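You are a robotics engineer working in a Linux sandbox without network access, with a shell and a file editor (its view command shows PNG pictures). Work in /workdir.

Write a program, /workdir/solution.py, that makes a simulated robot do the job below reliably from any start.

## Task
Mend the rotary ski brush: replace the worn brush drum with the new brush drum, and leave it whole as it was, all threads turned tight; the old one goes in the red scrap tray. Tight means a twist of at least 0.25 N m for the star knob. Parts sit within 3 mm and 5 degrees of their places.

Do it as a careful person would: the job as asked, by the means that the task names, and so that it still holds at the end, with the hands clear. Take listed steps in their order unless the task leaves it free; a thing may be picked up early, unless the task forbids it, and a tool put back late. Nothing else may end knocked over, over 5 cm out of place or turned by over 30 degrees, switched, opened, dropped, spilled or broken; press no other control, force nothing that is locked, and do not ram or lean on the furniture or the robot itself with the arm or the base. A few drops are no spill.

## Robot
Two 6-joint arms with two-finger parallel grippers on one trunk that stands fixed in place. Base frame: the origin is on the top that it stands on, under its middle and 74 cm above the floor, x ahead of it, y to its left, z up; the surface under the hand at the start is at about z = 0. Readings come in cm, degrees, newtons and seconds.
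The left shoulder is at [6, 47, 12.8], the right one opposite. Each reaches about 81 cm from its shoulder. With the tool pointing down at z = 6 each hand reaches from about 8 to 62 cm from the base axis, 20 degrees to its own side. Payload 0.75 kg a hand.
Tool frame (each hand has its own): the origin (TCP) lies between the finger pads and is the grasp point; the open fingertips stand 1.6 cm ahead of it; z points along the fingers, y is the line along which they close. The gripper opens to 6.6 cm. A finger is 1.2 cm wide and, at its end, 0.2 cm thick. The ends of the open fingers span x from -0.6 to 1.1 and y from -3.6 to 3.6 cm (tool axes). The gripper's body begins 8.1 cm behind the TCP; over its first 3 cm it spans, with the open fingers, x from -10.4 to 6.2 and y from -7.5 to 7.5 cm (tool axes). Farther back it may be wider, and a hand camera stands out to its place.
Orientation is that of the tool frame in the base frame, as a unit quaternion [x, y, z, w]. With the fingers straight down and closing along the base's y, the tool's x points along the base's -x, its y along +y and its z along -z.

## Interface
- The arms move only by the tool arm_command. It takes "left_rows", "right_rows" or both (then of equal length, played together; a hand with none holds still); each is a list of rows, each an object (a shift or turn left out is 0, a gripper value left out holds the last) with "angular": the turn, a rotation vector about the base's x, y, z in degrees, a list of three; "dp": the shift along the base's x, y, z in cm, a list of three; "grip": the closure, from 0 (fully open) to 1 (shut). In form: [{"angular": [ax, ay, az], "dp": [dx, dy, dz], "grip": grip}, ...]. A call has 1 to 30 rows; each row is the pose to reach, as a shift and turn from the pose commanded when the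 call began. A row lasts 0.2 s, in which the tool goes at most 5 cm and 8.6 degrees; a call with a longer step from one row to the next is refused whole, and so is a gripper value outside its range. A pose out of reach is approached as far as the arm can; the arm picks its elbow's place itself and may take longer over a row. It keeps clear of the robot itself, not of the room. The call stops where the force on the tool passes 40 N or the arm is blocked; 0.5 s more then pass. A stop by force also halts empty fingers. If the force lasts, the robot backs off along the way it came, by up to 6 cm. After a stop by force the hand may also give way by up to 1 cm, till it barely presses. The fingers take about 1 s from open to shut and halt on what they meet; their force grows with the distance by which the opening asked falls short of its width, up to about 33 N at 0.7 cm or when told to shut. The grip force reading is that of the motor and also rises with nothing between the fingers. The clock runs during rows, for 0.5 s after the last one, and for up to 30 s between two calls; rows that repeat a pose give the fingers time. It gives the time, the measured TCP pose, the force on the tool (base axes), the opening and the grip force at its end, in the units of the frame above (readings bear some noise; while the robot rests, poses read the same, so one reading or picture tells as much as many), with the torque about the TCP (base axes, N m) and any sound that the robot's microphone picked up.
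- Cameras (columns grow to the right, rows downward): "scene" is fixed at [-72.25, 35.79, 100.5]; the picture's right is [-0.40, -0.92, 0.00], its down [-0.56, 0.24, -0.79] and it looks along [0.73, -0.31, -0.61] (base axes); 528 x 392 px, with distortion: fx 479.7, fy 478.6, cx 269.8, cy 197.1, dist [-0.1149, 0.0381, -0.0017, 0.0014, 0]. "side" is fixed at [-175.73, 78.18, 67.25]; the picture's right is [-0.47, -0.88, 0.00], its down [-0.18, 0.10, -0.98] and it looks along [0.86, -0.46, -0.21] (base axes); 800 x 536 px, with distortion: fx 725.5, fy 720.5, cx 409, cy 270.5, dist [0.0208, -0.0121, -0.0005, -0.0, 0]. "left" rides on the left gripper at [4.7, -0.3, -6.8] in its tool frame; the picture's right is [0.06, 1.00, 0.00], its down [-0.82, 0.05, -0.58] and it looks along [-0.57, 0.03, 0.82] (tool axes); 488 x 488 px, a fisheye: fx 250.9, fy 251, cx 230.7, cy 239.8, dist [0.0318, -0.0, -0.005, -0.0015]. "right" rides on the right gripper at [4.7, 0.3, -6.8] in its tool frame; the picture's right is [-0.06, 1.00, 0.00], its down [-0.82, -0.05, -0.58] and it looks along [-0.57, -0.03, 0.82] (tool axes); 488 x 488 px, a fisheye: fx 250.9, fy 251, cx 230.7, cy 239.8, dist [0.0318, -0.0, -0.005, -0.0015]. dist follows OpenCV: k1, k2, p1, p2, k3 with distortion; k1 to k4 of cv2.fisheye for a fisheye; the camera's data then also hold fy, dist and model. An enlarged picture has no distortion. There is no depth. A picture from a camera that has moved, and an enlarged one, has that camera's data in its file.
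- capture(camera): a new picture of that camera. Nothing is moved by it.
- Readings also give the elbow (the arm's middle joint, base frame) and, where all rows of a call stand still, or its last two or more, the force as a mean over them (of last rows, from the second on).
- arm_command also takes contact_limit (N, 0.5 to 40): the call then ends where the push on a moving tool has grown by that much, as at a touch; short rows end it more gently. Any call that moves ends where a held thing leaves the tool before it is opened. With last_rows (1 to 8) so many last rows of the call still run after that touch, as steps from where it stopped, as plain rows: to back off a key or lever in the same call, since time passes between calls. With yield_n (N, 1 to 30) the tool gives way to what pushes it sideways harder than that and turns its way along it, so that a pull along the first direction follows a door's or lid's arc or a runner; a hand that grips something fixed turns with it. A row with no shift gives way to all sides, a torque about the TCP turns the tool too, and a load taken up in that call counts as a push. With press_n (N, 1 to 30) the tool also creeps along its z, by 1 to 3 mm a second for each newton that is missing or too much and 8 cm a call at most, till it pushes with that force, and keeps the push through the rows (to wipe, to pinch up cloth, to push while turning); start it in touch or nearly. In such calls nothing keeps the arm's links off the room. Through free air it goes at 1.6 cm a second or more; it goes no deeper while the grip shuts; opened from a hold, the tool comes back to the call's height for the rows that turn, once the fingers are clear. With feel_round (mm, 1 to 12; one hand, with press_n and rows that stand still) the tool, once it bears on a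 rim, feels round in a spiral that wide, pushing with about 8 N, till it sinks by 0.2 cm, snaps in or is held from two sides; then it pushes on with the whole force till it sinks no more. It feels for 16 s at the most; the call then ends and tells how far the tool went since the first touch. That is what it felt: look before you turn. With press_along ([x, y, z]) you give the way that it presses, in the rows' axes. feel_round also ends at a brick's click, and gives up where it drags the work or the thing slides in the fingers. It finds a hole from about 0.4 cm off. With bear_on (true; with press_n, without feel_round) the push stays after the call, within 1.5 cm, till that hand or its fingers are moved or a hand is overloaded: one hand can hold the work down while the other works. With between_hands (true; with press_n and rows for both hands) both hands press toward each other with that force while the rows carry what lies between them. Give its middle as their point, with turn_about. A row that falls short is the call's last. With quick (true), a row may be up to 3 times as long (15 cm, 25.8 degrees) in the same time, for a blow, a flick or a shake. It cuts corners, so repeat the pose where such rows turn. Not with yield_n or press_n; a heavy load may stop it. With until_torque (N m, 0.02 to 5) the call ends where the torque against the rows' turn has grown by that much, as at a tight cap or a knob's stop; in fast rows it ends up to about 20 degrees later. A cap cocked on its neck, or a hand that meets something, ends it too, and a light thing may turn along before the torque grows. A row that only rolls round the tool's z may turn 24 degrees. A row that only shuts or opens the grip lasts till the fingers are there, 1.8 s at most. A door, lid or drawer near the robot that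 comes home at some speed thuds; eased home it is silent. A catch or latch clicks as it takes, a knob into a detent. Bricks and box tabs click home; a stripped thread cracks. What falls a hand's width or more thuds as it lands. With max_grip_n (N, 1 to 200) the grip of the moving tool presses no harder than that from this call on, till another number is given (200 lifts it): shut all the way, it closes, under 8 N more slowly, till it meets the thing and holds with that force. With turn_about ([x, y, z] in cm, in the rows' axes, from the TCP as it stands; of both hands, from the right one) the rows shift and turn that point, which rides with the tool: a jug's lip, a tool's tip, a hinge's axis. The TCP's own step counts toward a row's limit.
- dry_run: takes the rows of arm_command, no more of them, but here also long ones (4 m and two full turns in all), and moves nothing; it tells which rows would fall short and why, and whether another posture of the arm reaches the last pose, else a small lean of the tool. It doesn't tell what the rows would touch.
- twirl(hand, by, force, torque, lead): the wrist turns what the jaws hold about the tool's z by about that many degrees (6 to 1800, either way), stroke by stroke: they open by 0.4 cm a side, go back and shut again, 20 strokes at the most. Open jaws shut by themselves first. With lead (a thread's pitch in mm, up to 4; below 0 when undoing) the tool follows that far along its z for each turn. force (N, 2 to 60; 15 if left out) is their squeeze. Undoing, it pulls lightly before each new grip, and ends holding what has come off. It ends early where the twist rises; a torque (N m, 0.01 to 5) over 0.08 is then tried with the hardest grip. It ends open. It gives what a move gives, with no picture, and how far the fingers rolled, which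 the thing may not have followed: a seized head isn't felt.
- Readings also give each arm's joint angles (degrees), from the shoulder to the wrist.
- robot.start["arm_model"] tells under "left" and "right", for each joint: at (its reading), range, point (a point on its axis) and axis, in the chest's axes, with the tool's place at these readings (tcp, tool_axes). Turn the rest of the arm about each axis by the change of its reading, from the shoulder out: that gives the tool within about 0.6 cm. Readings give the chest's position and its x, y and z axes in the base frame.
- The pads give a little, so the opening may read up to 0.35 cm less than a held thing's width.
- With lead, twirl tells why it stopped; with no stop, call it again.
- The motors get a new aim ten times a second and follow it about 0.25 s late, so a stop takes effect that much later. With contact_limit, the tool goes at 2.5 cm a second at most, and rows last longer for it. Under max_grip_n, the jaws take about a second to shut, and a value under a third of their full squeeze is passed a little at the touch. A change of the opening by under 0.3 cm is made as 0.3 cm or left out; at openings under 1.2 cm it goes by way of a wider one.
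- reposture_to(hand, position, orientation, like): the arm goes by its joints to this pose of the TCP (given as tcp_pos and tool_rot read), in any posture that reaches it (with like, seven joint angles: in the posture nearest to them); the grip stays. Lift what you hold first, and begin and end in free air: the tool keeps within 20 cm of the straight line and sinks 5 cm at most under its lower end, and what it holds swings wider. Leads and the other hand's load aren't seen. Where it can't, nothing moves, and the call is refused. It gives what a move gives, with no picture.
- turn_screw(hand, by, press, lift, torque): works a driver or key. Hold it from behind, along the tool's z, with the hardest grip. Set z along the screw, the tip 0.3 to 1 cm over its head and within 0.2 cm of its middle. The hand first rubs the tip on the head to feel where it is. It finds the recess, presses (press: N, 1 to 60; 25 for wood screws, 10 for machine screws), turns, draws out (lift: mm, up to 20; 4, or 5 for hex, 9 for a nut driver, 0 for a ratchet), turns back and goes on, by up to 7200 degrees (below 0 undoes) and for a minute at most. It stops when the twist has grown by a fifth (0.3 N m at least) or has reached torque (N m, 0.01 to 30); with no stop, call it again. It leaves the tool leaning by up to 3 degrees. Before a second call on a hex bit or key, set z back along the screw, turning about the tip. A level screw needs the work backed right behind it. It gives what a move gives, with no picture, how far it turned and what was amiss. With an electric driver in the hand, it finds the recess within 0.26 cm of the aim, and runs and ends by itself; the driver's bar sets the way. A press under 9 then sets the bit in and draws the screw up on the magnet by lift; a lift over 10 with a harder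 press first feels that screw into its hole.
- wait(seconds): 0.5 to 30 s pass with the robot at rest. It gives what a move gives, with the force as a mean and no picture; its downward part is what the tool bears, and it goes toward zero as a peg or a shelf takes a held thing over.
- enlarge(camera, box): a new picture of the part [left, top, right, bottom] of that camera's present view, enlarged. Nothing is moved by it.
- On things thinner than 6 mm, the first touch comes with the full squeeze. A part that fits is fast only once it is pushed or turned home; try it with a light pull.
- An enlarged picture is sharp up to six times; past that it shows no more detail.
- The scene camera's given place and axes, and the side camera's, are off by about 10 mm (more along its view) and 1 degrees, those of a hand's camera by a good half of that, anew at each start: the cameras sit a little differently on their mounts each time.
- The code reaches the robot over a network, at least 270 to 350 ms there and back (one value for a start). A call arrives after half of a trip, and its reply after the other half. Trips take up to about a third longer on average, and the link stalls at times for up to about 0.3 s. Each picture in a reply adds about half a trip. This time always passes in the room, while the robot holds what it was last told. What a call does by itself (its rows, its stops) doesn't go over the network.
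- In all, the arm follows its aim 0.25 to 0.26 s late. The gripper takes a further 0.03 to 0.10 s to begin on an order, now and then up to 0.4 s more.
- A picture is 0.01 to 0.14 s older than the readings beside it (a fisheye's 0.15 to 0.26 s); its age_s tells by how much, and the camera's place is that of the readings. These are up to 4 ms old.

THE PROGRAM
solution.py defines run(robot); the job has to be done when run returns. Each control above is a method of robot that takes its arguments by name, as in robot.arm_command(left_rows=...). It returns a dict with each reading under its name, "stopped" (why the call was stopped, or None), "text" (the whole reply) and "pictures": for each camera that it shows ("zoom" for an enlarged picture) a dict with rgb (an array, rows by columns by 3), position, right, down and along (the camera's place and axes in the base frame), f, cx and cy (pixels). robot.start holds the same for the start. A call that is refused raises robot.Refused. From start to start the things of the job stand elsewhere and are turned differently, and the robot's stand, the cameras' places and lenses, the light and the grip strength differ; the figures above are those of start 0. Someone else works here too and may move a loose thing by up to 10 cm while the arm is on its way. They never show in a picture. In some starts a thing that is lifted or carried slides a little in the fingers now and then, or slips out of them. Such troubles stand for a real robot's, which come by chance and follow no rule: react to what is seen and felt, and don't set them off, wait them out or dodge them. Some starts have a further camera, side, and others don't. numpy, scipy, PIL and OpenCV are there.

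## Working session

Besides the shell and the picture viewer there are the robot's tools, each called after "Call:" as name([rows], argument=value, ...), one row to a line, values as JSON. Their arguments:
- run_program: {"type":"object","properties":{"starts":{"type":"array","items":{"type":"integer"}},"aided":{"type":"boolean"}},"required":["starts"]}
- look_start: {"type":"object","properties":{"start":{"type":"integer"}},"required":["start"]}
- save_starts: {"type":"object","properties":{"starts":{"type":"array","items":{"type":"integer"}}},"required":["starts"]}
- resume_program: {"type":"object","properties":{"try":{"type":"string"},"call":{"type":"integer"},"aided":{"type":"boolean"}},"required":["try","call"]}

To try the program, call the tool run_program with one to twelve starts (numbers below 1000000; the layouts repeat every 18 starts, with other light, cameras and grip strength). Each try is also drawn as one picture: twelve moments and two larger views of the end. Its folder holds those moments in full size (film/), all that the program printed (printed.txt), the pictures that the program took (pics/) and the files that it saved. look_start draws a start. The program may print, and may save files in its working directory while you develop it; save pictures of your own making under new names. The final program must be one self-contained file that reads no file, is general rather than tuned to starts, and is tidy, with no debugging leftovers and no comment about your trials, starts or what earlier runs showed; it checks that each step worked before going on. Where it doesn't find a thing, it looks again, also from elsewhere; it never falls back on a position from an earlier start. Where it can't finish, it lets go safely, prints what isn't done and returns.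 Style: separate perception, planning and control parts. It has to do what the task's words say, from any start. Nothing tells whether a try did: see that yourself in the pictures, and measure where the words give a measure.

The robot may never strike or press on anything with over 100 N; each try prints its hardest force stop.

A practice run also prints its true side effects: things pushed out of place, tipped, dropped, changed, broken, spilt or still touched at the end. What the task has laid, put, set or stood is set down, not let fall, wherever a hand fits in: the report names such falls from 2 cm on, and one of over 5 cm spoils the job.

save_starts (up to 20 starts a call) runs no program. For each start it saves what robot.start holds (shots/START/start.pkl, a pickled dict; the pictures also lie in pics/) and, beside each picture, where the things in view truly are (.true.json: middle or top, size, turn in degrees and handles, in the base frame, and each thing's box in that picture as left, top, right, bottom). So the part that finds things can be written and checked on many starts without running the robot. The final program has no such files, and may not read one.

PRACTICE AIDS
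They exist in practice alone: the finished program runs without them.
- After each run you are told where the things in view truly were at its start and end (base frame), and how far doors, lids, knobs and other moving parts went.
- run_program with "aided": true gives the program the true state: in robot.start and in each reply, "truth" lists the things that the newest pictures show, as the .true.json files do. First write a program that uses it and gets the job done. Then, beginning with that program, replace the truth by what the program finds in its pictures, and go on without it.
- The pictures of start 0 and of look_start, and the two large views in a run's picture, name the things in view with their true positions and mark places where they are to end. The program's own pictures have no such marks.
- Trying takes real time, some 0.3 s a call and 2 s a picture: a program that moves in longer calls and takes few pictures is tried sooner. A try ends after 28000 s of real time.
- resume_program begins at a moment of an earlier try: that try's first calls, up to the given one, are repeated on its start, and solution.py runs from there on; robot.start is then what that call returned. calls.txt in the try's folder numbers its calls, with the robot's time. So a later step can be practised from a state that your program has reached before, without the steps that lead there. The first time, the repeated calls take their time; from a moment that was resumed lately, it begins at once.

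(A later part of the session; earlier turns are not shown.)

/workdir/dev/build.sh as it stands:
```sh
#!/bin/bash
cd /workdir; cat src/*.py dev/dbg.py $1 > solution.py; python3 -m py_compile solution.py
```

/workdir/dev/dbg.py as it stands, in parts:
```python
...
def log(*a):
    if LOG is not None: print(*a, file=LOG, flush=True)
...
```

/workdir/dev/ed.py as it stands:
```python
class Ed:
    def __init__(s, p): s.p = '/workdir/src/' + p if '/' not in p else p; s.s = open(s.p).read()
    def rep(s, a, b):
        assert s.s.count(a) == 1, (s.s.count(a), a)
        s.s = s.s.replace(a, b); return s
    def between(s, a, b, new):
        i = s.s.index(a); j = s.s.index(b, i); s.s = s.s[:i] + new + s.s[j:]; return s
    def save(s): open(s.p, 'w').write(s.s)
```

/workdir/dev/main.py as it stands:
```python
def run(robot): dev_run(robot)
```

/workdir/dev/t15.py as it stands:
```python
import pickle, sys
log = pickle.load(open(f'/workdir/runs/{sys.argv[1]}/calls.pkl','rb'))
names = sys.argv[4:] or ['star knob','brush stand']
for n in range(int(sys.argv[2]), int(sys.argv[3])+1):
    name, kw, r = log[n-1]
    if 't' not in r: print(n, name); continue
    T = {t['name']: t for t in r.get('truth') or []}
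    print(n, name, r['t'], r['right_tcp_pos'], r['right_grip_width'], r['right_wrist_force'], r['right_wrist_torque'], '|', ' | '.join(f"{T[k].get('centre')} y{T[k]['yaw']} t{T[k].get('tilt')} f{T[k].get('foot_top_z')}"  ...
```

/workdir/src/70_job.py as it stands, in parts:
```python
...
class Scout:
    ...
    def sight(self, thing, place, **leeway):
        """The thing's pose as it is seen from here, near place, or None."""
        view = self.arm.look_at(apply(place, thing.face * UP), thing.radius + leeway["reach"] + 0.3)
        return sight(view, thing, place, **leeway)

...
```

Call:
run_program(starts=[54,58,72,73,74,75,76,77,78,79,80,81], aided=true)

```text
start 54: the program ran to its end; ended at 58 s after 30 calls; force stops 0; side effects: none; picture: runs/031_start54/film.png
truly, at the start (base frame, cm): new brush drum middle [12.2, 0.0, 3.5], turned -148.0 degrees; clamp disc middle [3.5, -16.3, 10.4], turned -45.0 degrees; dust guard middle [4.4, -15.4, 7.8], turned -45.0 degrees; star knob middle [3.5, -16.3, 13.5], turned -45.0 degrees; worn brush drum middle [3.5, -16.3, 6.3], turned -45.0 degrees; scrap top [31.1, -26.8, 0.4], turned 177.0 degrees; red scrap tray middle [31.1, -26.8, 1.5], turned 177.0 degrees; leaflet middle [45.2, -7.3, 13.3], turned -51.0 degrees
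truly, at the end (base frame, cm): new brush drum middle [12.2, 0.0, 3.5], turned -148.0 degrees; clamp disc middle [3.5, -16.3, 10.4], turned -45.0 degrees; dust guard middle [4.4, -15.4, 7.8], turned -45.0 degrees; star knob middle [3.5, -16.3, 13.5], turned -45.0 degrees; worn brush drum middle [3.5, -16.3, 6.3], turned -45.0 degrees; scrap top [31.1, -26.8, 0.4], turned 177.0 degrees; red scrap tray middle [31.1, -26.8, 1.5], turned 177.0 degrees; leaflet middle [45.2, -7.3, 13.3], turned -51.0 degrees; brush stand middle [3.5, -16.3, 6.6], turned -45.0 degrees
done 30 57.1

start 58: the program ran to its end; ended at 60 s after 32 calls; force stops 0; side effects: none; picture: runs/031_start58/film.png
truly, at the start (base frame, cm): new brush drum middle [17.5, -20.1, 3.5], turned 9.0 degrees; clamp disc middle [3.5, -16.3, 10.4], turned -45.0 degrees; dust guard middle [4.4, -15.4, 7.8], turned -45.0 degrees; star knob middle [3.5, -16.3, 13.5], turned -45.0 degrees; worn brush drum middle [3.5, -16.3, 6.3], turned -45.0 degrees; scrap top [52.3, -27.9, 0.4], turned 60.0 degrees; leaflet middle [32.8, 7.0, 13.3], turned -36.0 degrees; red scrap tray middle [52.3, -27.9, 1.5], turned 60.0 degrees
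truly, at the end (base frame, cm): new brush drum middle [17.5, -20.1, 3.5], turned 9.0 degrees; clamp disc middle [3.5, -16.3, 10.4], turned -45.0 degrees; dust guard middle [4.4, -15.4, 7.8], turned -45.0 degrees; star knob middle [3.5, -16.3, 13.5], turned -45.0 degrees; worn brush drum middle [3.5, -16.3, 6.3], turned -45.0 degrees; scrap top [52.3, -27.9, 0.4], turned 60.0 degrees; red scrap tray middle [52.3, -27.9, 1.5], turned 60.0 degrees; leaflet middle [32.8, 7.0, 13.3], turned -36.0 degrees
done 32 59.0

start 72: the program ran to its end; ended at 57 s after 30 calls; force stops 0; side effects: none; picture: runs/031_start72/film.png
truly, at the start (base frame, cm): new brush drum middle [12.2, 0.0, 3.5], turned -148.0 degrees; clamp disc middle [3.5, -16.3, 10.4], turned -45.0 degrees; dust guard middle [4.4, -15.4, 7.8], turned -45.0 degrees; star knob middle [3.5, -16.3, 13.5], turned -45.0 degrees; worn brush drum middle [3.5, -16.3, 6.3], turned -45.0 degrees; scrap top [31.1, -26.8, 0.4], turned 177.0 degrees; red scrap tray middle [31.1, -26.8, 1.5], turned 177.0 degrees; leaflet middle [45.2, -7.3, 13.3], turned -51.0 degrees; brush stand middle [3.5, -16.3, 6.6], turned -45.0 degrees
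truly, at the end (base frame, cm): new brush drum middle [12.2, 0.0, 3.5], turned -148.0 degrees; clamp disc middle [3.5, -16.3, 10.4], turned -45.0 degrees; dust guard middle [4.4, -15.4, 7.8], turned -45.0 degrees; star knob middle [3.5, -16.3, 13.5], turned -45.0 degrees; worn brush drum middle [3.5, -16.3, 6.3], turned -45.0 degrees; scrap top [31.1, -26.8, 0.4], turned 177.0 degrees; red scrap tray middle [31.1, -26.8, 1.5], turned 177.0 degrees; leaflet middle [45.2, -7.3, 13.3], turned -51.0 degrees; brush stand middle [3.5, -16.3, 6.6], turned -45.0 degrees
done 30 56.0

start 73: the program ran to its end; ended at 60 s after 32 calls; force stops 0; side effects: none; picture: runs/031_start73/film.png
truly, at the start (base frame, cm): new brush drum middle [32.2, -25.2, 3.5], turned 38.0 degrees; clamp disc middle [7.1, -12.7, 10.4], turned -45.0 degrees; dust guard middle [7.9, -11.9, 7.8], turned -45.0 degrees; star knob middle [7.1, -12.7, 13.5], turned -45.0 degrees; worn brush drum middle [7.1, -12.7, 6.3], turned -45.0 degrees; scrap top [19.6, -33.8, 0.4], turned -115.0 degrees; red scrap tray middle [19.6, -33.8, 1.5], turned -115.0 degrees
truly, at the end (base frame, cm): new brush drum middle [32.2, -25.2, 3.5], turned 38.0 degrees; clamp disc middle [7.1, -12.7, 10.4], turned -45.0 degrees; dust guard middle [7.9, -11.9, 7.8], turned -45.0 degrees; star knob middle [7.1, -12.7, 13.5], turned -45.0 degrees; worn brush drum middle [7.1, -12.7, 6.3], turned -45.0 degrees; scrap top [19.6, -33.8, 0.4], turned -115.0 degrees; red scrap tray middle [19.6, -33.8, 1.5], turned -115.0 degrees; brush stand middle [7.1, -12.7, 6.6], turned -45.0 degrees
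done 32 59.2

start 74: the program ran to its end; ended at 62 s after 32 calls; force stops 0; side effects: none; picture: runs/031_start74/film.png
truly, at the start (base frame, cm): new brush drum middle [49.7, -30.4, 3.5], turned 180.0 degrees; clamp disc middle [10.6, -16.3, 10.4], turned -45.0 degrees; dust guard middle [11.5, -15.4, 7.8], turned -45.0 degrees; star knob middle [10.6, -16.3, 13.5], turned -45.0 degrees; worn brush drum middle [10.6, -16.3, 6.3], turned -45.0 degrees; scrap top [34.3, -25.2, 0.4], turned 67.0 degrees; red scrap tray middle [34.3, -25.2, 1.5], turned 67.0 degrees
truly, at the end (base frame, cm): new brush drum middle [49.7, -30.4, 3.5], turned 180.0 degrees; clamp disc middle [10.6, -16.3, 10.4], turned -45.0 degrees; dust guard middle [11.5, -15.4, 7.8], turned -45.0 degrees; star knob middle [10.6, -16.3, 13.5], turned -45.0 degrees; worn brush drum middle [10.6, -16.3, 6.3], turned -45.0 degrees; scrap top [34.3, -25.2, 0.4], turned 67.0 degrees; red scrap tray middle [34.3, -25.2, 1.5], turned 67.0 degrees; leaflet middle [56.9, -8.5, 13.3], turned -54.0 degrees; brush stand middle [10.6, -16.3, 6.6], turned -45.0 degrees
done 32 61.2

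start 75: the program ran to its end; ended at 62 s after 32 calls; force stops 0; side effects: none; picture: runs/031_start75/film.png
truly, at the start (base frame, cm): new brush drum middle [16.2, -36.3, 3.5], turned 112.0 degrees; clamp disc middle [3.5, -16.3, 10.4], turned -45.0 degrees; dust guard middle [4.4, -15.4, 7.8], turned -45.0 degrees; star knob middle [3.5, -16.3, 13.5], turned -45.0 degrees; worn brush drum middle [3.5, -16.3, 6.3], turned -45.0 degrees; scrap top [24.4, -24.6, 0.4], turned 66.0 degrees; red scrap tray middle [24.4, -24.6, 1.5], turned 66.0 degrees; leaflet middle [41.3, -4.0, 13.3], turned -38.0 degrees; brush stand middle [3.5, -16.3, 6.6], turned -45.0 degrees
truly, at the end (base frame, cm): new brush drum middle [16.2, -36.3, 3.5], turned 112.0 degrees; clamp disc middle [3.5, -16.3, 10.4], turned -45.0 degrees; dust guard middle [4.4, -15.4, 7.8], turned -45.0 degrees; star knob middle [3.5, -16.3, 13.5], turned -45.0 degrees; worn brush drum middle [3.5, -16.3, 6.3], turned -45.0 degrees; scrap top [24.4, -24.6, 0.4], turned 66.0 degrees; red scrap tray middle [24.4, -24.6, 1.5], turned 66.0 degrees; leaflet middle [41.3, -4.0, 13.3], turned -38.0 degrees; brush stand middle [3.5, -16.3, 6.6], turned -45.0 degrees
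done 32 61.0

start 76: the program ran to its end; ended at 61 s after 32 calls; force stops 0; side effects: none; picture: runs/031_start76/film.png
truly, at the start (base frame, cm): new brush drum middle [17.5, -20.1, 3.5], turned 9.0 degrees; clamp disc middle [3.5, -16.3, 10.4], turned -45.0 degrees; dust guard middle [4.4, -15.4, 7.8], turned -45.0 degrees; star knob middle [3.5, -16.3, 13.5], turned -45.0 degrees; worn brush drum middle [3.5, -16.3, 6.3], turned -45.0 degrees; scrap top [52.3, -27.9, 0.4], turned 60.0 degrees; red scrap tray middle [52.3, -27.9, 1.5], turned 60.0 degrees; leaflet middle [32.8, 7.0, 13.3], turned -36.0 degrees; brush stand middle [3.5, -16.3, 6.6], turned -45.0 degrees
truly, at the end (base frame, cm): new brush drum middle [17.5, -20.1, 3.5], turned 9.0 degrees; clamp disc middle [3.5, -16.3, 10.4], turned -45.0 degrees; dust guard middle [4.4, -15.4, 7.8], turned -45.0 degrees; star knob middle [3.5, -16.3, 13.5], turned -45.0 degrees; worn brush drum middle [3.5, -16.3, 6.3], turned -45.0 degrees; scrap top [52.3, -27.9, 0.4], turned 60.0 degrees; red scrap tray middle [52.3, -27.9, 1.5], turned 60.0 degrees; leaflet middle [32.8, 7.0, 13.3], turned -36.0 degrees
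done 32 60.7

start 77: the program ran to its end; ended at 64 s after 32 calls; force stops 0; side effects: none; picture: runs/031_start77/film.png
truly, at the start (base frame, cm): new brush drum middle [25.4, -36.1, 3.5], turned 178.0 degrees; clamp disc middle [10.6, -16.3, 10.4], turned -45.0 degrees; dust guard middle [11.5, -15.4, 7.8], turned -45.0 degrees; star knob middle [10.6, -16.3, 13.5], turned -45.0 degrees; worn brush drum middle [10.6, -16.3, 6.3], turned -45.0 degrees; scrap top [32.5, -18.4, 0.4], turned 20.0 degrees; red scrap tray middle [32.5, -18.4, 1.5], turned 20.0 degrees; brush stand middle [10.6, -16.3, 6.6], turned -45.0 degrees
truly, at the end (base frame, cm): new brush drum middle [25.4, -36.1, 3.5], turned 178.0 degrees; clamp disc middle [10.6, -16.3, 10.4], turned -45.0 degrees; dust guard middle [11.5, -15.4, 7.8], turned -45.0 degrees; star knob middle [10.6, -16.3, 13.5], turned -45.0 degrees; worn brush drum middle [10.6, -16.3, 6.3], turned -45.0 degrees; scrap top [32.5, -18.4, 0.4], turned 20.0 degrees; red scrap tray middle [32.5, -18.4, 1.5], turned 20.0 degrees; leaflet middle [55.0, -3.4, 13.3], turned -40.0 degrees; brush stand middle [10.6, -16.3, 6.6], turned -45.0 degrees
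done 32 63.1

start 78: the program ran to its end; ended at 60 s after 32 calls; force stops 0; side effects: none; picture: runs/031_start78/film.png
truly, at the start (base frame, cm): new brush drum middle [55.6, -25.6, 3.5], turned 0.0 degrees; clamp disc middle [10.6, -16.3, 10.4], turned -45.0 degrees; dust guard middle [11.5, -15.4, 7.8], turned -45.0 degrees; star knob middle [10.6, -16.3, 13.5], turned -45.0 degrees; worn brush drum middle [10.6, -16.3, 6.3], turned -45.0 degrees; scrap top [39.5, -21.8, 0.4], turned -160.0 degrees; red scrap tray middle [39.5, -21.8, 1.5], turned -160.0 degrees; brush stand middle [10.6, -16.3, 6.6], turned -45.0 degrees
truly, at the end (base frame, cm): new brush drum middle [55.6, -25.6, 3.5], turned 0.0 degrees; clamp disc middle [10.6, -16.3, 10.4], turned -45.0 degrees; dust guard middle [11.5, -15.4, 7.8], turned -45.0 degrees; star knob middle [10.6, -16.3, 13.5], turned -45.0 degrees; worn brush drum middle [10.6, -16.3, 6.3], turned -45.0 degrees; scrap top [39.5, -21.8, 0.4], turned -160.0 degrees; red scrap tray middle [39.5, -21.8, 1.5], turned -160.0 degrees; leaflet middle [52.3, -0.1, 13.3], turned -44.0 degrees; brush stand middle [10.6, -16.3, 6.6], turned -45.0 degrees
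done 32 59.3

start 79: the program ran to its end; ended at 59 s after 32 calls; force stops 0; side effects: none; picture: runs/031_start79/film.png
truly, at the start (base frame, cm): new brush drum middle [15.4, -35.8, 3.5], turned 41.0 degrees; clamp disc middle [10.6, -16.3, 10.4], turned -45.0 degrees; dust guard middle [11.5, -15.4, 7.8], turned -45.0 degrees; star knob middle [10.6, -16.3, 13.5], turned -45.0 degrees; worn brush drum middle [10.6, -16.3, 6.3], turned -45.0 degrees; scrap top [33.3, -10.6, 0.4], turned -18.0 degrees
truly, at the end (base frame, cm): new brush drum middle [15.4, -35.8, 3.5], turned 41.0 degrees; clamp disc middle [10.6, -16.3, 10.4], turned -45.0 degrees; dust guard middle [11.5, -15.4, 7.8], turned -45.0 degrees; star knob middle [10.6, -16.3, 13.5], turned -45.0 degrees; worn brush drum middle [10.6, -16.3, 6.3], turned -45.0 degrees; scrap top [33.3, -10.6, 0.4], turned -18.0 degrees; red scrap tray middle [33.3, -10.6, 1.5], turned -18.0 degrees; leaflet middle [54.4, -0.7, 13.3], turned -45.0 degrees; brush stand middle [10.6, -16.3, 6.6], turned -45.0 degrees
done 32 58.9

start 80: the program ran to its end; ended at 60 s after 32 calls; force stops 0; side effects: none; picture: runs/031_start80/film.png
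truly, at the start (base frame, cm): new brush drum middle [15.8, -29.5, 3.5], turned -105.0 degrees; clamp disc middle [10.6, -16.3, 10.4], turned -45.0 degrees; dust guard middle [11.5, -15.4, 7.8], turned -45.0 degrees; star knob middle [10.6, -16.3, 13.5], turned -45.0 degrees; worn brush drum middle [10.6, -16.3, 6.3], turned -45.0 degrees; scrap top [37.4, -26.5, 0.4], turned -165.0 degrees; red scrap tray middle [37.4, -26.5, 1.5], turned -165.0 degrees; brush stand middle [10.6, -16.3, 6.6], turned -45.0 degrees; leaflet middle [52.2, -4.5, 13.3], turned -40.0 degrees
truly, at the end (base frame, cm): new brush drum middle [15.8, -29.5, 3.5], turned -105.0 degrees; clamp disc middle [10.6, -16.3, 10.4], turned -45.0 degrees; dust guard middle [11.5, -15.4, 7.8], turned -45.0 degrees; star knob middle [10.6, -16.3, 13.5], turned -45.0 degrees; worn brush drum middle [10.6, -16.3, 6.3], turned -45.0 degrees; scrap top [37.4, -26.5, 0.4], turned -165.0 degrees; red scrap tray middle [37.4, -26.5, 1.5], turned -165.0 degrees; leaflet middle [52.2, -4.5, 13.3], turned -40.0 degrees; brush stand middle [10.6, -16.3, 6.6], turned -45.0 degrees
done 32 59.5

start 81: the program ran to its end; ended at 62 s after 32 calls; force stops 0; side effects: none; picture: runs/031_start81/film.png
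truly, at the start (base frame, cm): new brush drum middle [46.7, -31.5, 3.5], turned 107.0 degrees; clamp disc middle [10.6, -16.3, 10.4], turned -45.0 degrees; dust guard middle [11.5, -15.4, 7.8], turned -45.0 degrees; star knob middle [10.6, -16.3, 13.5], turned -45.0 degrees; worn brush drum middle [10.6, -16.3, 6.3], turned -45.0 degrees; scrap top [33.0, -19.4, 0.4], turned 17.0 degrees; red scrap tray middle [33.0, -19.4, 1.5], turned 17.0 degrees; brush stand middle [10.6, -16.3, 6.6], turned -45.0 degrees
truly, at the end (base frame, cm): new brush drum middle [46.7, -31.5, 3.5], turned 107.0 degrees; clamp disc middle [10.6, -16.3, 10.4], turned -45.0 degrees; dust guard middle [11.5, -15.4, 7.8], turned -45.0 degrees; star knob middle [10.6, -16.3, 13.5], turned -45.0 degrees; worn brush drum middle [10.6, -16.3, 6.3], turned -45.0 degrees; scrap top [33.0, -19.4, 0.4], turned 17.0 degrees; red scrap tray middle [33.0, -19.4, 1.5], turned 17.0 degrees; leaflet middle [48.8, 1.5, 13.3], turned -39.0 degrees; brush stand middle [10.6, -16.3, 6.6], turned -45.0 degrees
done 32 61.2
```

```bash
cd /workdir; cat > dev/sum.sh <<'E'
#!/bin/bash
for r in /workdir/runs/$1_*; do echo "$(basename $r): $(grep -c 'sight#' $r/log.txt) sights, low: $(grep 'sight#' $r/log.txt | grep -E 'q0\.[0-6]|NONE' | sed -E 's/ +sight(#[0-9]+) (.*) (q[0-9.]+) .*[0-9]s ?(NONE)?/\1 \2 \3\4/' | tr '\n' ';') $(tail -1 $r/printed.txt)"; grep -E "MISHAP|MOVED|>>" $r/log.txt | cut -c1-${2:-200} | head -${3:-8}; done
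E
chmod +x dev/sum.sh; dev/sum.sh 031; grep -E "sight#0|sight#9|sight#10" runs/031_start{58,54,76}/log.txt | cut -c1-200
```

```text
031_start54: 10 sights, low:  done 30 57.1
031_start58: 11 sights, low: #4 brush q0.36NONE; done 32 59.0
031_start72: 10 sights, low:  done 30 56.0
031_start73: 11 sights, low:  done 32 59.2
031_start74: 11 sights, low: #4 brush q0.67; done 32 61.2
031_start75: 11 sights, low: #2 brush q0.62;#4 brush q0.43NONE; done 32 61.0
031_start76: 11 sights, low:  done 32 60.7
031_start77: 11 sights, low:  done 32 63.1
031_start78: 11 sights, low: #4 brush q0.69; done 32 59.3
031_start79: 11 sights, low:  done 32 58.9
031_start80: 11 sights, low: #4 brush q0.69; done 32 59.5
031_start81: 11 sights, low: #4 brush q0.66; done 32 61.2
runs/031_start58/log.txt:   sight#0 brush q0.94 [  2.74 -18.59   0.77] y-43.2 t3.3 d [ 2.58 -1.23  0.77] | brush [3.5, -16.3, 6.6] y-45.0 t0 f0.0 0.8s 
runs/031_start58/log.txt:   sight#9 new drum q0.95 [ 19.12 -20.47  -0.03] y9.1 t0.0 d [ 0.13  0.07 -0.03] | new drum [17.5, -20.1, 3.5] y9.0 t0 f0.0 0.1s 
runs/031_start58/log.txt:   sight#10 scrap tray q0.98 [ 54.   -28.05   0.02] y59.3 t0.0 d [ 1.16 -0.16  0.02] | scrap tray [52.3, -27.9, 1.5] y60.0 t0 f0.0 0.1s 
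runs/031_start54/log.txt:   sight#0 brush q0.98 [  2.05 -15.05   1.15] y-44.9 t3.8 d [-0.1  -0.58  1.15] | brush [3.5, -16.3, 6.6] y-45.0 t0 f0.0 0.9s 
runs/031_start54/log.txt:   sight#9 scrap tray q0.98 [ 31.37 -27.6   -0.39] y-3.9 t0.0 d [ 0.05  0.51 -0.39] | scrap tray [31.1, -26.8, 1.5] y177.0 t0 f0.0 0.1s 
runs/031_start76/log.txt:   sight#0 brush q0.96 [  2.76 -19.03   0.85] y-42.7 t3.8 d [ 3.22 -1.66  0.85] | brush [3.5, -16.3, 6.6] y-45.0 t0 f0.0 0.7s 
runs/031_start76/log.txt:   sight#9 new drum q0.96 [ 19.09 -20.47  -0.03] y9.0 t0.0 d [ 0.07  0.07 -0.03] | new drum [17.5, -20.1, 3.5] y9.0 t0 f0.0 0.1s 
runs/031_start76/log.txt:   sight#10 scrap tray q0.99 [ 53.96 -28.26  -0.15] y59.5 t0.0 d [ 0.48  0.55 -0.15] | scrap tray [52.3, -27.9, 1.5] y60.0 t0 f0.0 0.1s 
```

```bash
cd /workdir; dev/build.sh dev/main.py
```

```text
(no output)
```

Call:
run_program(starts=[91,94,95,96,98,99,101,102,103,104,105,106], aided=true)

```text
start 91: the program did not end by itself; ended at 345 s after 141 calls; force stops 0; side effects: sb knob is still touched; picture: runs/032_start91/film.png
truly, at the start (base frame, cm): new brush drum middle [32.2, -25.2, 3.5], turned 38.0 degrees; clamp disc middle [7.1, -12.7, 10.4], turned -45.0 degrees; dust guard middle [7.9, -11.9, 7.8], turned -45.0 degrees; star knob middle [7.1, -12.7, 13.5], turned -45.0 degrees; worn brush drum middle [7.1, -12.7, 6.3], turned -45.0 degrees; scrap top [19.6, -33.8, 0.4], turned -115.0 degrees; red scrap tray middle [19.6, -33.8, 1.5], turned -115.0 degrees
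truly, at the end (base frame, cm): new brush drum middle [32.2, -25.2, 3.5], turned 38.0 degrees; clamp disc middle [7.1, -12.7, 10.4], turned -45.0 degrees; dust guard middle [7.9, -11.9, 7.8], turned -45.0 degrees; star knob middle [37.6, -38.0, 4.3], turned -130.0 degrees; worn brush drum middle [7.1, -12.7, 6.3], turned -45.0 degrees; scrap top [19.6, -33.8, 0.4], turned -115.0 degrees; red scrap tray middle [19.6, -33.8, 1.5], turned -115.0 degrees; leaflet middle [40.2, 1.2, 13.3], turned -66.0 degrees; brush stand middle [7.1, -12.7, 6.6], turned -45.0 degrees

start 94: the program did not end by itself; ended at 333 s after 145 calls; force stops 0; side effects: sb knob is still touched; picture: runs/032_start94/film.png
truly, at the start (base frame, cm): new brush drum middle [17.5, -20.1, 3.5], turned 9.0 degrees; clamp disc middle [3.5, -16.3, 10.4], turned -45.0 degrees; dust guard middle [4.4, -15.4, 7.8], turned -45.0 degrees; star knob middle [3.5, -16.3, 13.5], turned -45.0 degrees; worn brush drum middle [3.5, -16.3, 6.3], turned -45.0 degrees; scrap top [52.3, -27.9, 0.4], turned 60.0 degrees; red scrap tray middle [52.3, -27.9, 1.5], turned 60.0 degrees; leaflet middle [32.8, 7.0, 13.3], turned -36.0 degrees
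truly, at the end (base frame, cm): new brush drum middle [17.5, -20.1, 3.5], turned 9.0 degrees; clamp disc middle [3.5, -16.2, 10.4], turned -45.0 degrees; dust guard middle [4.4, -15.4, 7.8], turned -45.0 degrees; star knob middle [33.9, -33.2, 4.4], turned -123.0 degrees; worn brush drum middle [3.5, -16.2, 6.3], turned -45.0 degrees; scrap top [52.3, -27.9, 0.4], turned 60.0 degrees; red scrap tray middle [52.3, -27.9, 1.5], turned 60.0 degrees; brush stand middle [3.5, -16.2, 6.6], turned -45.0 degrees; leaflet middle [32.8, 7.0, 13.3], turned -36.0 degrees

start 95: the program ran to its end; ended at 798 s after 439 calls; force stops 0; side effects: none; picture: runs/032_start95/film.png
truly, at the start (base frame, cm): new brush drum middle [25.4, -36.1, 3.5], turned 178.0 degrees; clamp disc middle [10.6, -16.3, 10.4], turned -45.0 degrees; dust guard middle [11.5, -15.4, 7.8], turned -45.0 degrees; star knob middle [10.6, -16.3, 13.5], turned -45.0 degrees; worn brush drum middle [10.6, -16.3, 6.3], turned -45.0 degrees; scrap top [32.5, -18.4, 0.4], turned 20.0 degrees; red scrap tray middle [32.5, -18.4, 1.5], turned 20.0 degrees; brush stand middle [10.6, -16.3, 6.6], turned -45.0 degrees
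truly, at the end (base frame, cm): new brush drum middle [10.6, -16.2, 6.3], turned -105.0 degrees; clamp disc middle [10.6, -16.2, 10.4], turned -46.0 degrees; dust guard middle [42.3, -47.0, 2.6], turned -121.0 degrees; star knob middle [37.0, -36.9, 1.2], turned 172.0 degrees; worn brush drum middle [32.6, -18.0, 3.9], turned -78.0 degrees; scrap top [32.5, -18.4, 0.4], turned 20.0 degrees; red scrap tray middle [32.5, -18.4, 1.5], turned 20.0 degrees
Trouble: the dust guard slipped out of the fingers
Trouble: the hand has no room to look
Trouble: the hand has no room to look
Trouble: the hand has no room to look
Trouble: the hand has no room to look
NOT DONE fit the dust guard
gave up 439 797.4

start 96: the program ran to its end; ended at 982 s after 483 calls; force stops 0; side effects: none; picture: runs/032_start96/film.png
truly, at the start (base frame, cm): new brush drum middle [55.6, -25.6, 3.5], turned 0.0 degrees; clamp disc middle [10.6, -16.3, 10.4], turned -45.0 degrees; dust guard middle [11.5, -15.4, 7.8], turned -45.0 degrees; star knob middle [10.6, -16.3, 13.5], turned -45.0 degrees; worn brush drum middle [10.6, -16.3, 6.3], turned -45.0 degrees; scrap top [39.5, -21.8, 0.4], turned -160.0 degrees; red scrap tray middle [39.5, -21.8, 1.5], turned -160.0 degrees
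truly, at the end (base frame, cm): new brush drum middle [10.6, -16.2, 6.3], turned 75.0 degrees; clamp disc middle [10.5, -16.2, 10.4], turned -61.0 degrees; dust guard middle [11.4, -15.3, 7.8], turned -44.0 degrees; star knob middle [10.6, -16.3, 13.5], turned -13.0 degrees; worn brush drum middle [39.4, -21.2, 3.9], turned -85.0 degrees; scrap top [39.5, -21.8, 0.4], turned -160.0 degrees; red scrap tray middle [39.5, -21.8, 1.5], turned -160.0 degrees
done 483 981.5

start 98: the program did not end by itself; ended at 348 s after 145 calls; force stops 0; side effects: none; picture: runs/032_start98/film.png
truly, at the start (base frame, cm): new brush drum middle [15.8, -29.5, 3.5], turned -105.0 degrees; clamp disc middle [10.6, -16.3, 10.4], turned -45.0 degrees; dust guard middle [11.5, -15.4, 7.8], turned -45.0 degrees; star knob middle [10.6, -16.3, 13.5], turned -45.0 degrees; worn brush drum middle [10.6, -16.3, 6.3], turned -45.0 degrees; scrap top [37.4, -26.5, 0.4], turned -165.0 degrees; red scrap tray middle [37.4, -26.5, 1.5], turned -165.0 degrees; brush stand middle [10.6, -16.3, 6.6], turned -45.0 degrees; leaflet middle [52.2, -4.5, 13.3], turned -40.0 degrees
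truly, at the end (base frame, cm): new brush drum middle [15.8, -29.5, 3.5], turned -105.0 degrees; clamp disc middle [10.6, -16.3, 10.4], turned -45.0 degrees; dust guard middle [11.5, -15.4, 7.8], turned -45.0 degrees; star knob middle [37.5, -41.7, 1.2], turned 164.0 degrees; worn brush drum middle [10.6, -16.3, 6.3], turned -45.0 degrees; scrap top [37.4, -26.5, 0.4], turned -165.0 degrees; red scrap tray middle [37.4, -26.5, 1.5], turned -165.0 degrees; brush stand middle [10.6, -16.3, 6.6], turned -45.0 degrees; leaflet middle [52.2, -4.5, 13.3], turned -40.0 degrees

start 99: the program ran to its end; ended at 904 s after 480 calls; force stops 0; side effects: none; picture: runs/032_start99/film.png
truly, at the start (base frame, cm): new brush drum middle [46.7, -31.5, 3.5], turned 107.0 degrees; clamp disc middle [10.6, -16.3, 10.4], turned -45.0 degrees; dust guard middle [11.5, -15.4, 7.8], turned -45.0 degrees; star knob middle [10.6, -16.3, 13.5], turned -45.0 degrees; worn brush drum middle [10.6, -16.3, 6.3], turned -45.0 degrees; scrap top [33.0, -19.4, 0.4], turned 17.0 degrees; red scrap tray middle [33.0, -19.4, 1.5], turned 17.0 degrees; brush stand middle [10.6, -16.3, 6.6], turned -45.0 degrees
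truly, at the end (base frame, cm): new brush drum middle [10.6, -16.3, 6.3], turned -165.0 degrees; clamp disc middle [10.6, -16.2, 10.4], turned -36.0 degrees; dust guard middle [11.4, -15.3, 7.8], turned -44.0 degrees; star knob middle [10.6, -16.3, 13.5], turned -68.0 degrees; worn brush drum middle [33.0, -19.4, 3.9], turned -115.0 degrees; scrap top [33.0, -19.4, 0.4], turned 17.0 degrees; red scrap tray middle [33.0, -19.4, 1.5], turned 17.0 degrees
done 480 903.6

start 101: the program ran to its end; ended at 915 s after 482 calls; force stops 0; side effects: none; picture: runs/032_start101/film.png
truly, at the start (base frame, cm): new brush drum middle [40.0, -30.8, 3.5], turned 134.0 degrees; clamp disc middle [3.5, -16.3, 10.4], turned -45.0 degrees; dust guard middle [4.4, -15.4, 7.8], turned -45.0 degrees; star knob middle [3.5, -16.3, 13.5], turned -45.0 degrees; worn brush drum middle [3.5, -16.3, 6.3], turned -45.0 degrees; scrap top [21.9, -27.8, 0.4], turned 92.0 degrees; red scrap tray middle [21.9, -27.8, 1.5], turned 92.0 degrees; leaflet middle [50.4, -10.2, 13.3], turned -43.0 degrees; brush stand middle [3.5, -16.3, 6.6], turned -45.0 degrees
truly, at the end (base frame, cm): new brush drum middle [3.6, -16.2, 6.3], turned -166.0 degrees; clamp disc middle [3.6, -16.2, 10.4], turned -45.0 degrees; dust guard middle [4.5, -15.3, 7.8], turned -45.0 degrees; star knob middle [3.6, -16.3, 13.5], turned -10.0 degrees; worn brush drum middle [21.9, -27.3, 3.9], turned -75.0 degrees; scrap top [21.9, -27.8, 0.4], turned 92.0 degrees; red scrap tray middle [21.9, -27.8, 1.5], turned 92.0 degrees; leaflet middle [50.4, -10.2, 13.3], turned -43.0 degrees
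done 482 914.4

start 102: the program ran to its end; ended at 893 s after 478 calls; force stops 0; side effects: none; picture: runs/032_start102/film.png
truly, at the start (base frame, cm): new brush drum middle [28.7, -13.3, 3.5], turned 94.0 degrees; clamp disc middle [10.6, -16.3, 10.4], turned -45.0 degrees; dust guard middle [11.5, -15.4, 7.8], turned -45.0 degrees; star knob middle [10.6, -16.3, 13.5], turned -45.0 degrees; worn brush drum middle [10.6, -16.3, 6.3], turned -45.0 degrees; scrap top [33.2, -28.0, 0.4], turned -155.0 degrees; red scrap tray middle [33.2, -28.0, 1.5], turned -155.0 degrees; brush stand middle [10.6, -16.3, 6.6], turned -45.0 degrees
truly, at the end (base frame, cm): new brush drum middle [10.6, -16.2, 6.3], turned 134.0 degrees; clamp disc middle [10.7, -16.2, 10.4], turned -45.0 degrees; dust guard middle [11.4, -15.4, 7.8], turned -45.0 degrees; star knob middle [10.6, -16.3, 13.5], turned -5.0 degrees; worn brush drum middle [33.3, -28.1, 3.9], turned -76.0 degrees; scrap top [33.2, -28.0, 0.4], turned -155.0 degrees; red scrap tray middle [33.2, -28.0, 1.5], turned -155.0 degrees
done 478 893.0

start 103: the program ran to its end; ended at 888 s after 480 calls; force stops 0; side effects: none; picture: runs/032_start103/film.png
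truly, at the start (base frame, cm): new brush drum middle [47.9, -27.9, 3.5], turned 111.0 degrees; clamp disc middle [10.6, -16.3, 10.4], turned -45.0 degrees; dust guard middle [11.5, -15.4, 7.8], turned -45.0 degrees; star knob middle [10.6, -16.3, 13.5], turned -45.0 degrees; worn brush drum middle [10.6, -16.3, 6.3], turned -45.0 degrees; scrap top [23.4, -30.3, 0.4], turned -27.0 degrees; red scrap tray middle [23.4, -30.3, 1.5], turned -27.0 degrees
truly, at the end (base frame, cm): new brush drum middle [10.5, -16.3, 6.3], turned -165.0 degrees; clamp disc middle [10.6, -16.2, 10.4], turned -45.0 degrees; dust guard middle [11.4, -15.3, 7.8], turned -45.0 degrees; star knob middle [10.6, -16.3, 13.5], turned -13.0 degrees; worn brush drum middle [23.8, -30.5, 3.9], turned -94.0 degrees; scrap top [23.4, -30.2, 0.4], turned -27.0 degrees; red scrap tray middle [23.4, -30.2, 1.5], turned -27.0 degrees
done 480 887.9

start 104: the program ran to its end; ended at 910 s after 482 calls; force stops 0; side effects: none; picture: runs/032_start104/film.png
truly, at the start (base frame, cm): new brush drum middle [21.9, -6.1, 3.5], turned 61.0 degrees; clamp disc middle [10.6, -16.3, 10.4], turned -45.0 degrees; dust guard middle [11.5, -15.4, 7.8], turned -45.0 degrees; star knob middle [10.6, -16.3, 13.5], turned -45.0 degrees; worn brush drum middle [10.6, -16.3, 6.3], turned -45.0 degrees; scrap top [25.4, -32.7, 0.4], turned 122.0 degrees; red scrap tray middle [25.4, -32.7, 1.5], turned 122.0 degrees
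truly, at the end (base frame, cm): new brush drum middle [10.9, -16.2, 6.3], turned 73.0 degrees; clamp disc middle [10.9, -16.3, 10.4], turned -48.0 degrees; dust guard middle [11.7, -15.4, 7.8], turned -47.0 degrees; star knob middle [10.9, -16.3, 13.5], turned -11.0 degrees; worn brush drum middle [25.4, -32.5, 3.9], turned -85.0 degrees; scrap top [25.4, -32.7, 0.4], turned 122.0 degrees; red scrap tray middle [25.4, -32.7, 1.5], turned 122.0 degrees; leaflet middle [57.7, -8.8, 13.3], turned -47.0 degrees
done 482 909.4

start 105: the program ran to its end; ended at 965 s after 508 calls; force stops 0; side effects: none; picture: runs/032_start105/film.png
truly, at the start (base frame, cm): new brush drum middle [33.0, -26.3, 3.5], turned -31.0 degrees; clamp disc middle [7.1, -12.7, 10.4], turned -45.0 degrees; dust guard middle [7.9, -11.9, 7.8], turned -45.0 degrees; star knob middle [7.1, -12.7, 13.5], turned -45.0 degrees; worn brush drum middle [7.1, -12.7, 6.3], turned -45.0 degrees; scrap top [20.5, -33.1, 0.4], turned -32.0 degrees; red scrap tray middle [20.5, -33.1, 1.5], turned -32.0 degrees; brush stand middle [7.1, -12.7, 6.6], turned -45.0 degrees; leaflet middle [39.1, 2.8, 13.3], turned -34.0 degrees
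truly, at the end (base frame, cm): new brush drum middle [7.1, -12.7, 6.3], turned 15.0 degrees; clamp disc middle [7.2, -12.7, 10.4], turned -40.0 degrees; dust guard middle [7.9, -11.9, 7.8], turned -45.0 degrees; star knob middle [7.1, -12.7, 13.5], turned -16.0 degrees; worn brush drum middle [20.7, -33.3, 3.9], turned -76.0 degrees; scrap top [20.5, -33.1, 0.4], turned -32.0 degrees; red scrap tray middle [20.5, -33.1, 1.5], turned -32.0 degrees
Trouble: the clamp disc slipped out of the fingers
done 508 964.9

start 106: the program ran to its end; ended at 855 s after 465 calls; force stops 0; side effects: none; picture: runs/032_start106/film.png
truly, at the start (base frame, cm): new brush drum middle [6.1, -32.8, 3.5], turned -57.0 degrees; clamp disc middle [7.1, -12.7, 10.4], turned -45.0 degrees; dust guard middle [7.9, -11.9, 7.8], turned -45.0 degrees; star knob middle [7.1, -12.7, 13.5], turned -45.0 degrees; worn brush drum middle [7.1, -12.7, 6.3], turned -45.0 degrees; scrap top [26.9, -20.0, 0.4], turned -141.0 degrees; red scrap tray middle [26.9, -20.0, 1.5], turned -141.0 degrees; leaflet middle [49.2, -1.3, 13.3], turned -57.0 degrees
truly, at the end (base frame, cm): new brush drum middle [7.1, -12.7, 6.3], turned -45.0 degrees; clamp disc middle [7.1, -12.6, 10.4], turned -50.0 degrees; dust guard middle [45.8, -41.7, 2.6], turned -55.0 degrees; star knob middle [34.8, -33.9, 1.2], turned -122.0 degrees; worn brush drum middle [27.1, -19.8, 3.9], turned -66.0 degrees; scrap top [26.9, -20.0, 0.4], turned -141.0 degrees; red scrap tray middle [26.9, -20.0, 1.5], turned -141.0 degrees
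Trouble: the clamp disc slipped out of the fingers
Trouble: the dust guard slipped out of the fingers
Trouble: the hand has no room to look
Trouble: the hand has no room to look
Trouble: the hand has no room to look
Trouble: the hand has no room to look
NOT DONE fit the dust guard
gave up 465 854.5
```

```bash
cd /workdir; free -m; for s in 91 94 98; do tail -3 runs/032_start$s/printed.txt; tail -3 runs/032_start$s/log.txt | cut -c1-200; tail -2 runs/032_start$s/calls.txt | cut -c1-200; done; dev/sum.sh 032 230 6
```

```text
               total        used        free      shared  buff/cache   available
Mem:            3984         377        2960          13         873        3607
Swap:              0           0           0
 [139 335.0] set_down 
    [140 344.8] follow    p[ 37.4  -38.04   5.03] az-70 err[ 0.34 -0.05  0.33] w3.55 F[1.6, -0.7, 2.9] Tz0.03 | star knob [37.6, -38.0, 4.3] y-130.0 t1 f3.1 
 [140 344.8] measure_hold 
140 344.8 s arm_command
141 345.2 s enlarge
 [143 323.4] set_down 
    [144 332.3] follow    p[ 35.22 -33.86   4.74] az-62 err[0.1  0.15 0.04] w3.56 F[2.0, -0.5, 1.6] Tz-0.01 | star knob [33.9, -33.2, 4.4] y-123.0 t1 f3.2 
 [144 332.3] measure_hold 
144 332.3 s arm_command
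145 332.6 s enlarge
 [142 344.6] let_go 
    [143 345.6] follow   0  p[ 37.07 -41.93   1.74] az-77 err[0.08 0.05 0.01] w3.54 F[-2.3, 1.5, 1.1] Tz0.0 | star knob [37.5, -41.7, 1.2] y164.0 t2 f0.0 
    [144 347.2] follow  5 1  p[ 36.86 -41.93   6.17] az-77 err[-0.13  0.04 -0.05] w4.64 F[-1.3, -0.3, -3.4] Tz-0.04 
144 347.2 s arm_command
145 347.5 s enlarge
032_start101: 68 sights, low: #2 brush q0.65;#45 dust guard q0.08NONE; done 482 914.4
   ** MOVED 303 arm_command dust guard [37.9, -54.4, 4.6] -> [33.1, -50.8, 4.6] yaw -141.0 -139.0 tilt 0
032_start102: 66 sights, low:  done 478 893.0
032_start103: 66 sights, low: #4 brush q0.64; done 480 887.9
032_start104: 67 sights, low: #4 brush q0.68; done 482 909.4
032_start105: 71 sights, low: #42 clamp disc q0.22NONE;#51 clamp disc q0.68; done 508 964.9
   >> 285 ['heard: thud', 'stopped in row 8 (right hand): the held thing left the tool; the commanded pose is now the measured one']
!!!! MISHAP 286 552.4 the clamp disc slipped out of the fingers p[ 29.17 -18.97  15.16] az-30 err[ 6.9  -0.6  -4.84] w0.0 F[0.0, 0.5, 0.9] Tz0.03
032_start106: 81 sights, low: #4 brush q0.63;#18 star knob q0.69;#40 new drum q0.06NONE;#54 dust guard q0.20NONE;#55 dust guard q0.18NONE;#56 dust guard q0.32NONE;#57 dust guard q0.09NONE;#58 dust guard q0.24NONE;#59 dust guard q0.32NONE;#61 dust guard q0.08NONE;#62 dust guard q0.33NONE;#64 dust guard q0.09NONE;#65 dust guard q0.19NONE;#66 dust guard q0.34NONE;#67 dust guard q0.08NONE;#68 dust guard q0.22NONE;#69 dust guard q0.07NONE;#70 dust guard q0.07NONE;#71 dust guard q0.17NONE;#72 dust guard q0.18NONE;#73 dust guard q0.09NONE;#74 dust guard q0.10NONE;#76 dust guard q0.10NONE;#77 dust guard q0.21NONE;#78 dust guard q0.32NONE;#79 dust guard q0.08NONE;#80 dust guard q0.21NONE; gave up 465 854.5
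   >> 188 ['stopped in row 1 (right hand): the held thing left the tool; the commanded pose is now the measured one']
!!!! MISHAP 189 432.1 the clamp disc slipped out of the fingers p[  7.75 -12.72  17.47] az0 err[-37.53  15.8   13.07] w0.0 F[-1.5, -1.0, -0.5] Tz-0.06
   ** MOVED 261 arm_command new brush drum [6.1, -32.8, 3.5] -> [11.9, -25.8, 3.5] yaw -57.0 -57.0 tilt 0
   >> 350 ['stopped in row 5 (right hand): the held thing left the tool; the commanded pose is now the measured one']
!!!! MISHAP 351 650.1 the dust guard slipped out of the fingers p[ 36.58 -36.95  16.61] az-68 err[ 14.29 -18.83  -7.99] w0.0 F[3.9, 1.0, 1.6] Tz0.04
!!!! MISHAP 377 691.8 the hand has no room to look p[ 44.57 -23.8   21.46] az-120 err[-0.12  0.07 -0.54] w6.6 F[6.5, 1.3, 0.4] Tz0.12
032_start91: 18 sights, low: #4 brush q0.69; 
032_start94: 20 sights, low: #0 brush q0.37NONE;#1 brush q0.23NONE; 
032_start95: 76 sights, low: #4 brush q0.65;#27 clamp disc q0.66;#40 clamp disc q0.65;#45 dust guard q0.06NONE;#49 dust guard q0.22NONE;#50 dust guard q0.22NONE;#51 dust guard q0.08NONE;#52 dust guard q0.09NONE;#53 dust guard q0.15NONE;#54 dust guard q0.22NONE;#56 dust guard q0.10NONE;#57 dust guard q0.18NONE;#58 dust guard q0.10NONE;#59 dust guard q0.07NONE;#60 dust guard q0.16NONE;#61 dust guard q0.30NONE;#63 dust guard q0.07NONE;#64 dust guard q0.17NONE;#65 dust guard q0.10NONE;#66 dust guard q0.11NONE;#67 dust guard q0.19NONE;#68 dust guard q0.22NONE;#70 dust guard q0.06NONE;#71 dust guard q0.20NONE;#72 dust guard q0.12NONE;#73 dust guard q0.08NONE;#74 dust guard q0.17NONE;#75 dust guard q0.32NONE; gave up 439 797.4
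   ** MOVED 307 arm_command dust guard [42.0, -49.6, 4.6] -> [41.2, -56.1, 4.6] yaw -124.0 -125.0 tilt 0
   ** MOVED 308 enlarge dust guard [41.2, -56.1, 4.6] -> [41.0, -57.3, 4.6] yaw -125.0 -125.0 tilt 0
   >> 326 ['stopped in row 7 (right hand): the held thing left the tool; the commanded pose is now the measured one']
!!!! MISHAP 327 605.4 the dust guard slipped out of the fingers p[ 36.43 -39.19  18.12] az-73 err[ 13.06 -12.15  -6.48] w0.0 F[0.1, -0.4, -0.8] Tz-0.02
!!!! MISHAP 353 646.9 the hand has no room to look p[ 54.99 -27.74  21.22] az-120 err[-0.26 -0.11 -0.78] w6.6 F[-9.6, -2.4, -2.8] Tz0.12
!!!! MISHAP 381 694.2 the hand has no room to look p[ 58.44 -28.66  21.45] az-100 err[-0.02  0.27 -0.55] w6.6 F[-12.5, -2.0, -4.3] Tz0.09
032_start96: 68 sights, low: #4 brush q0.68;#40 clamp disc q0.07NONE; done 483 981.5
   ** MOVED 270 arm_command clamp disc [18.4, -4.0, 0.6] -> [13.5, -3.0, 0.6] yaw -51.0 -52.0 tilt 0
032_start98: 19 sights, low: #4 brush q0.65; 
032_start99: 66 sights, low: #4 brush q0.67; done 480 903.6
```

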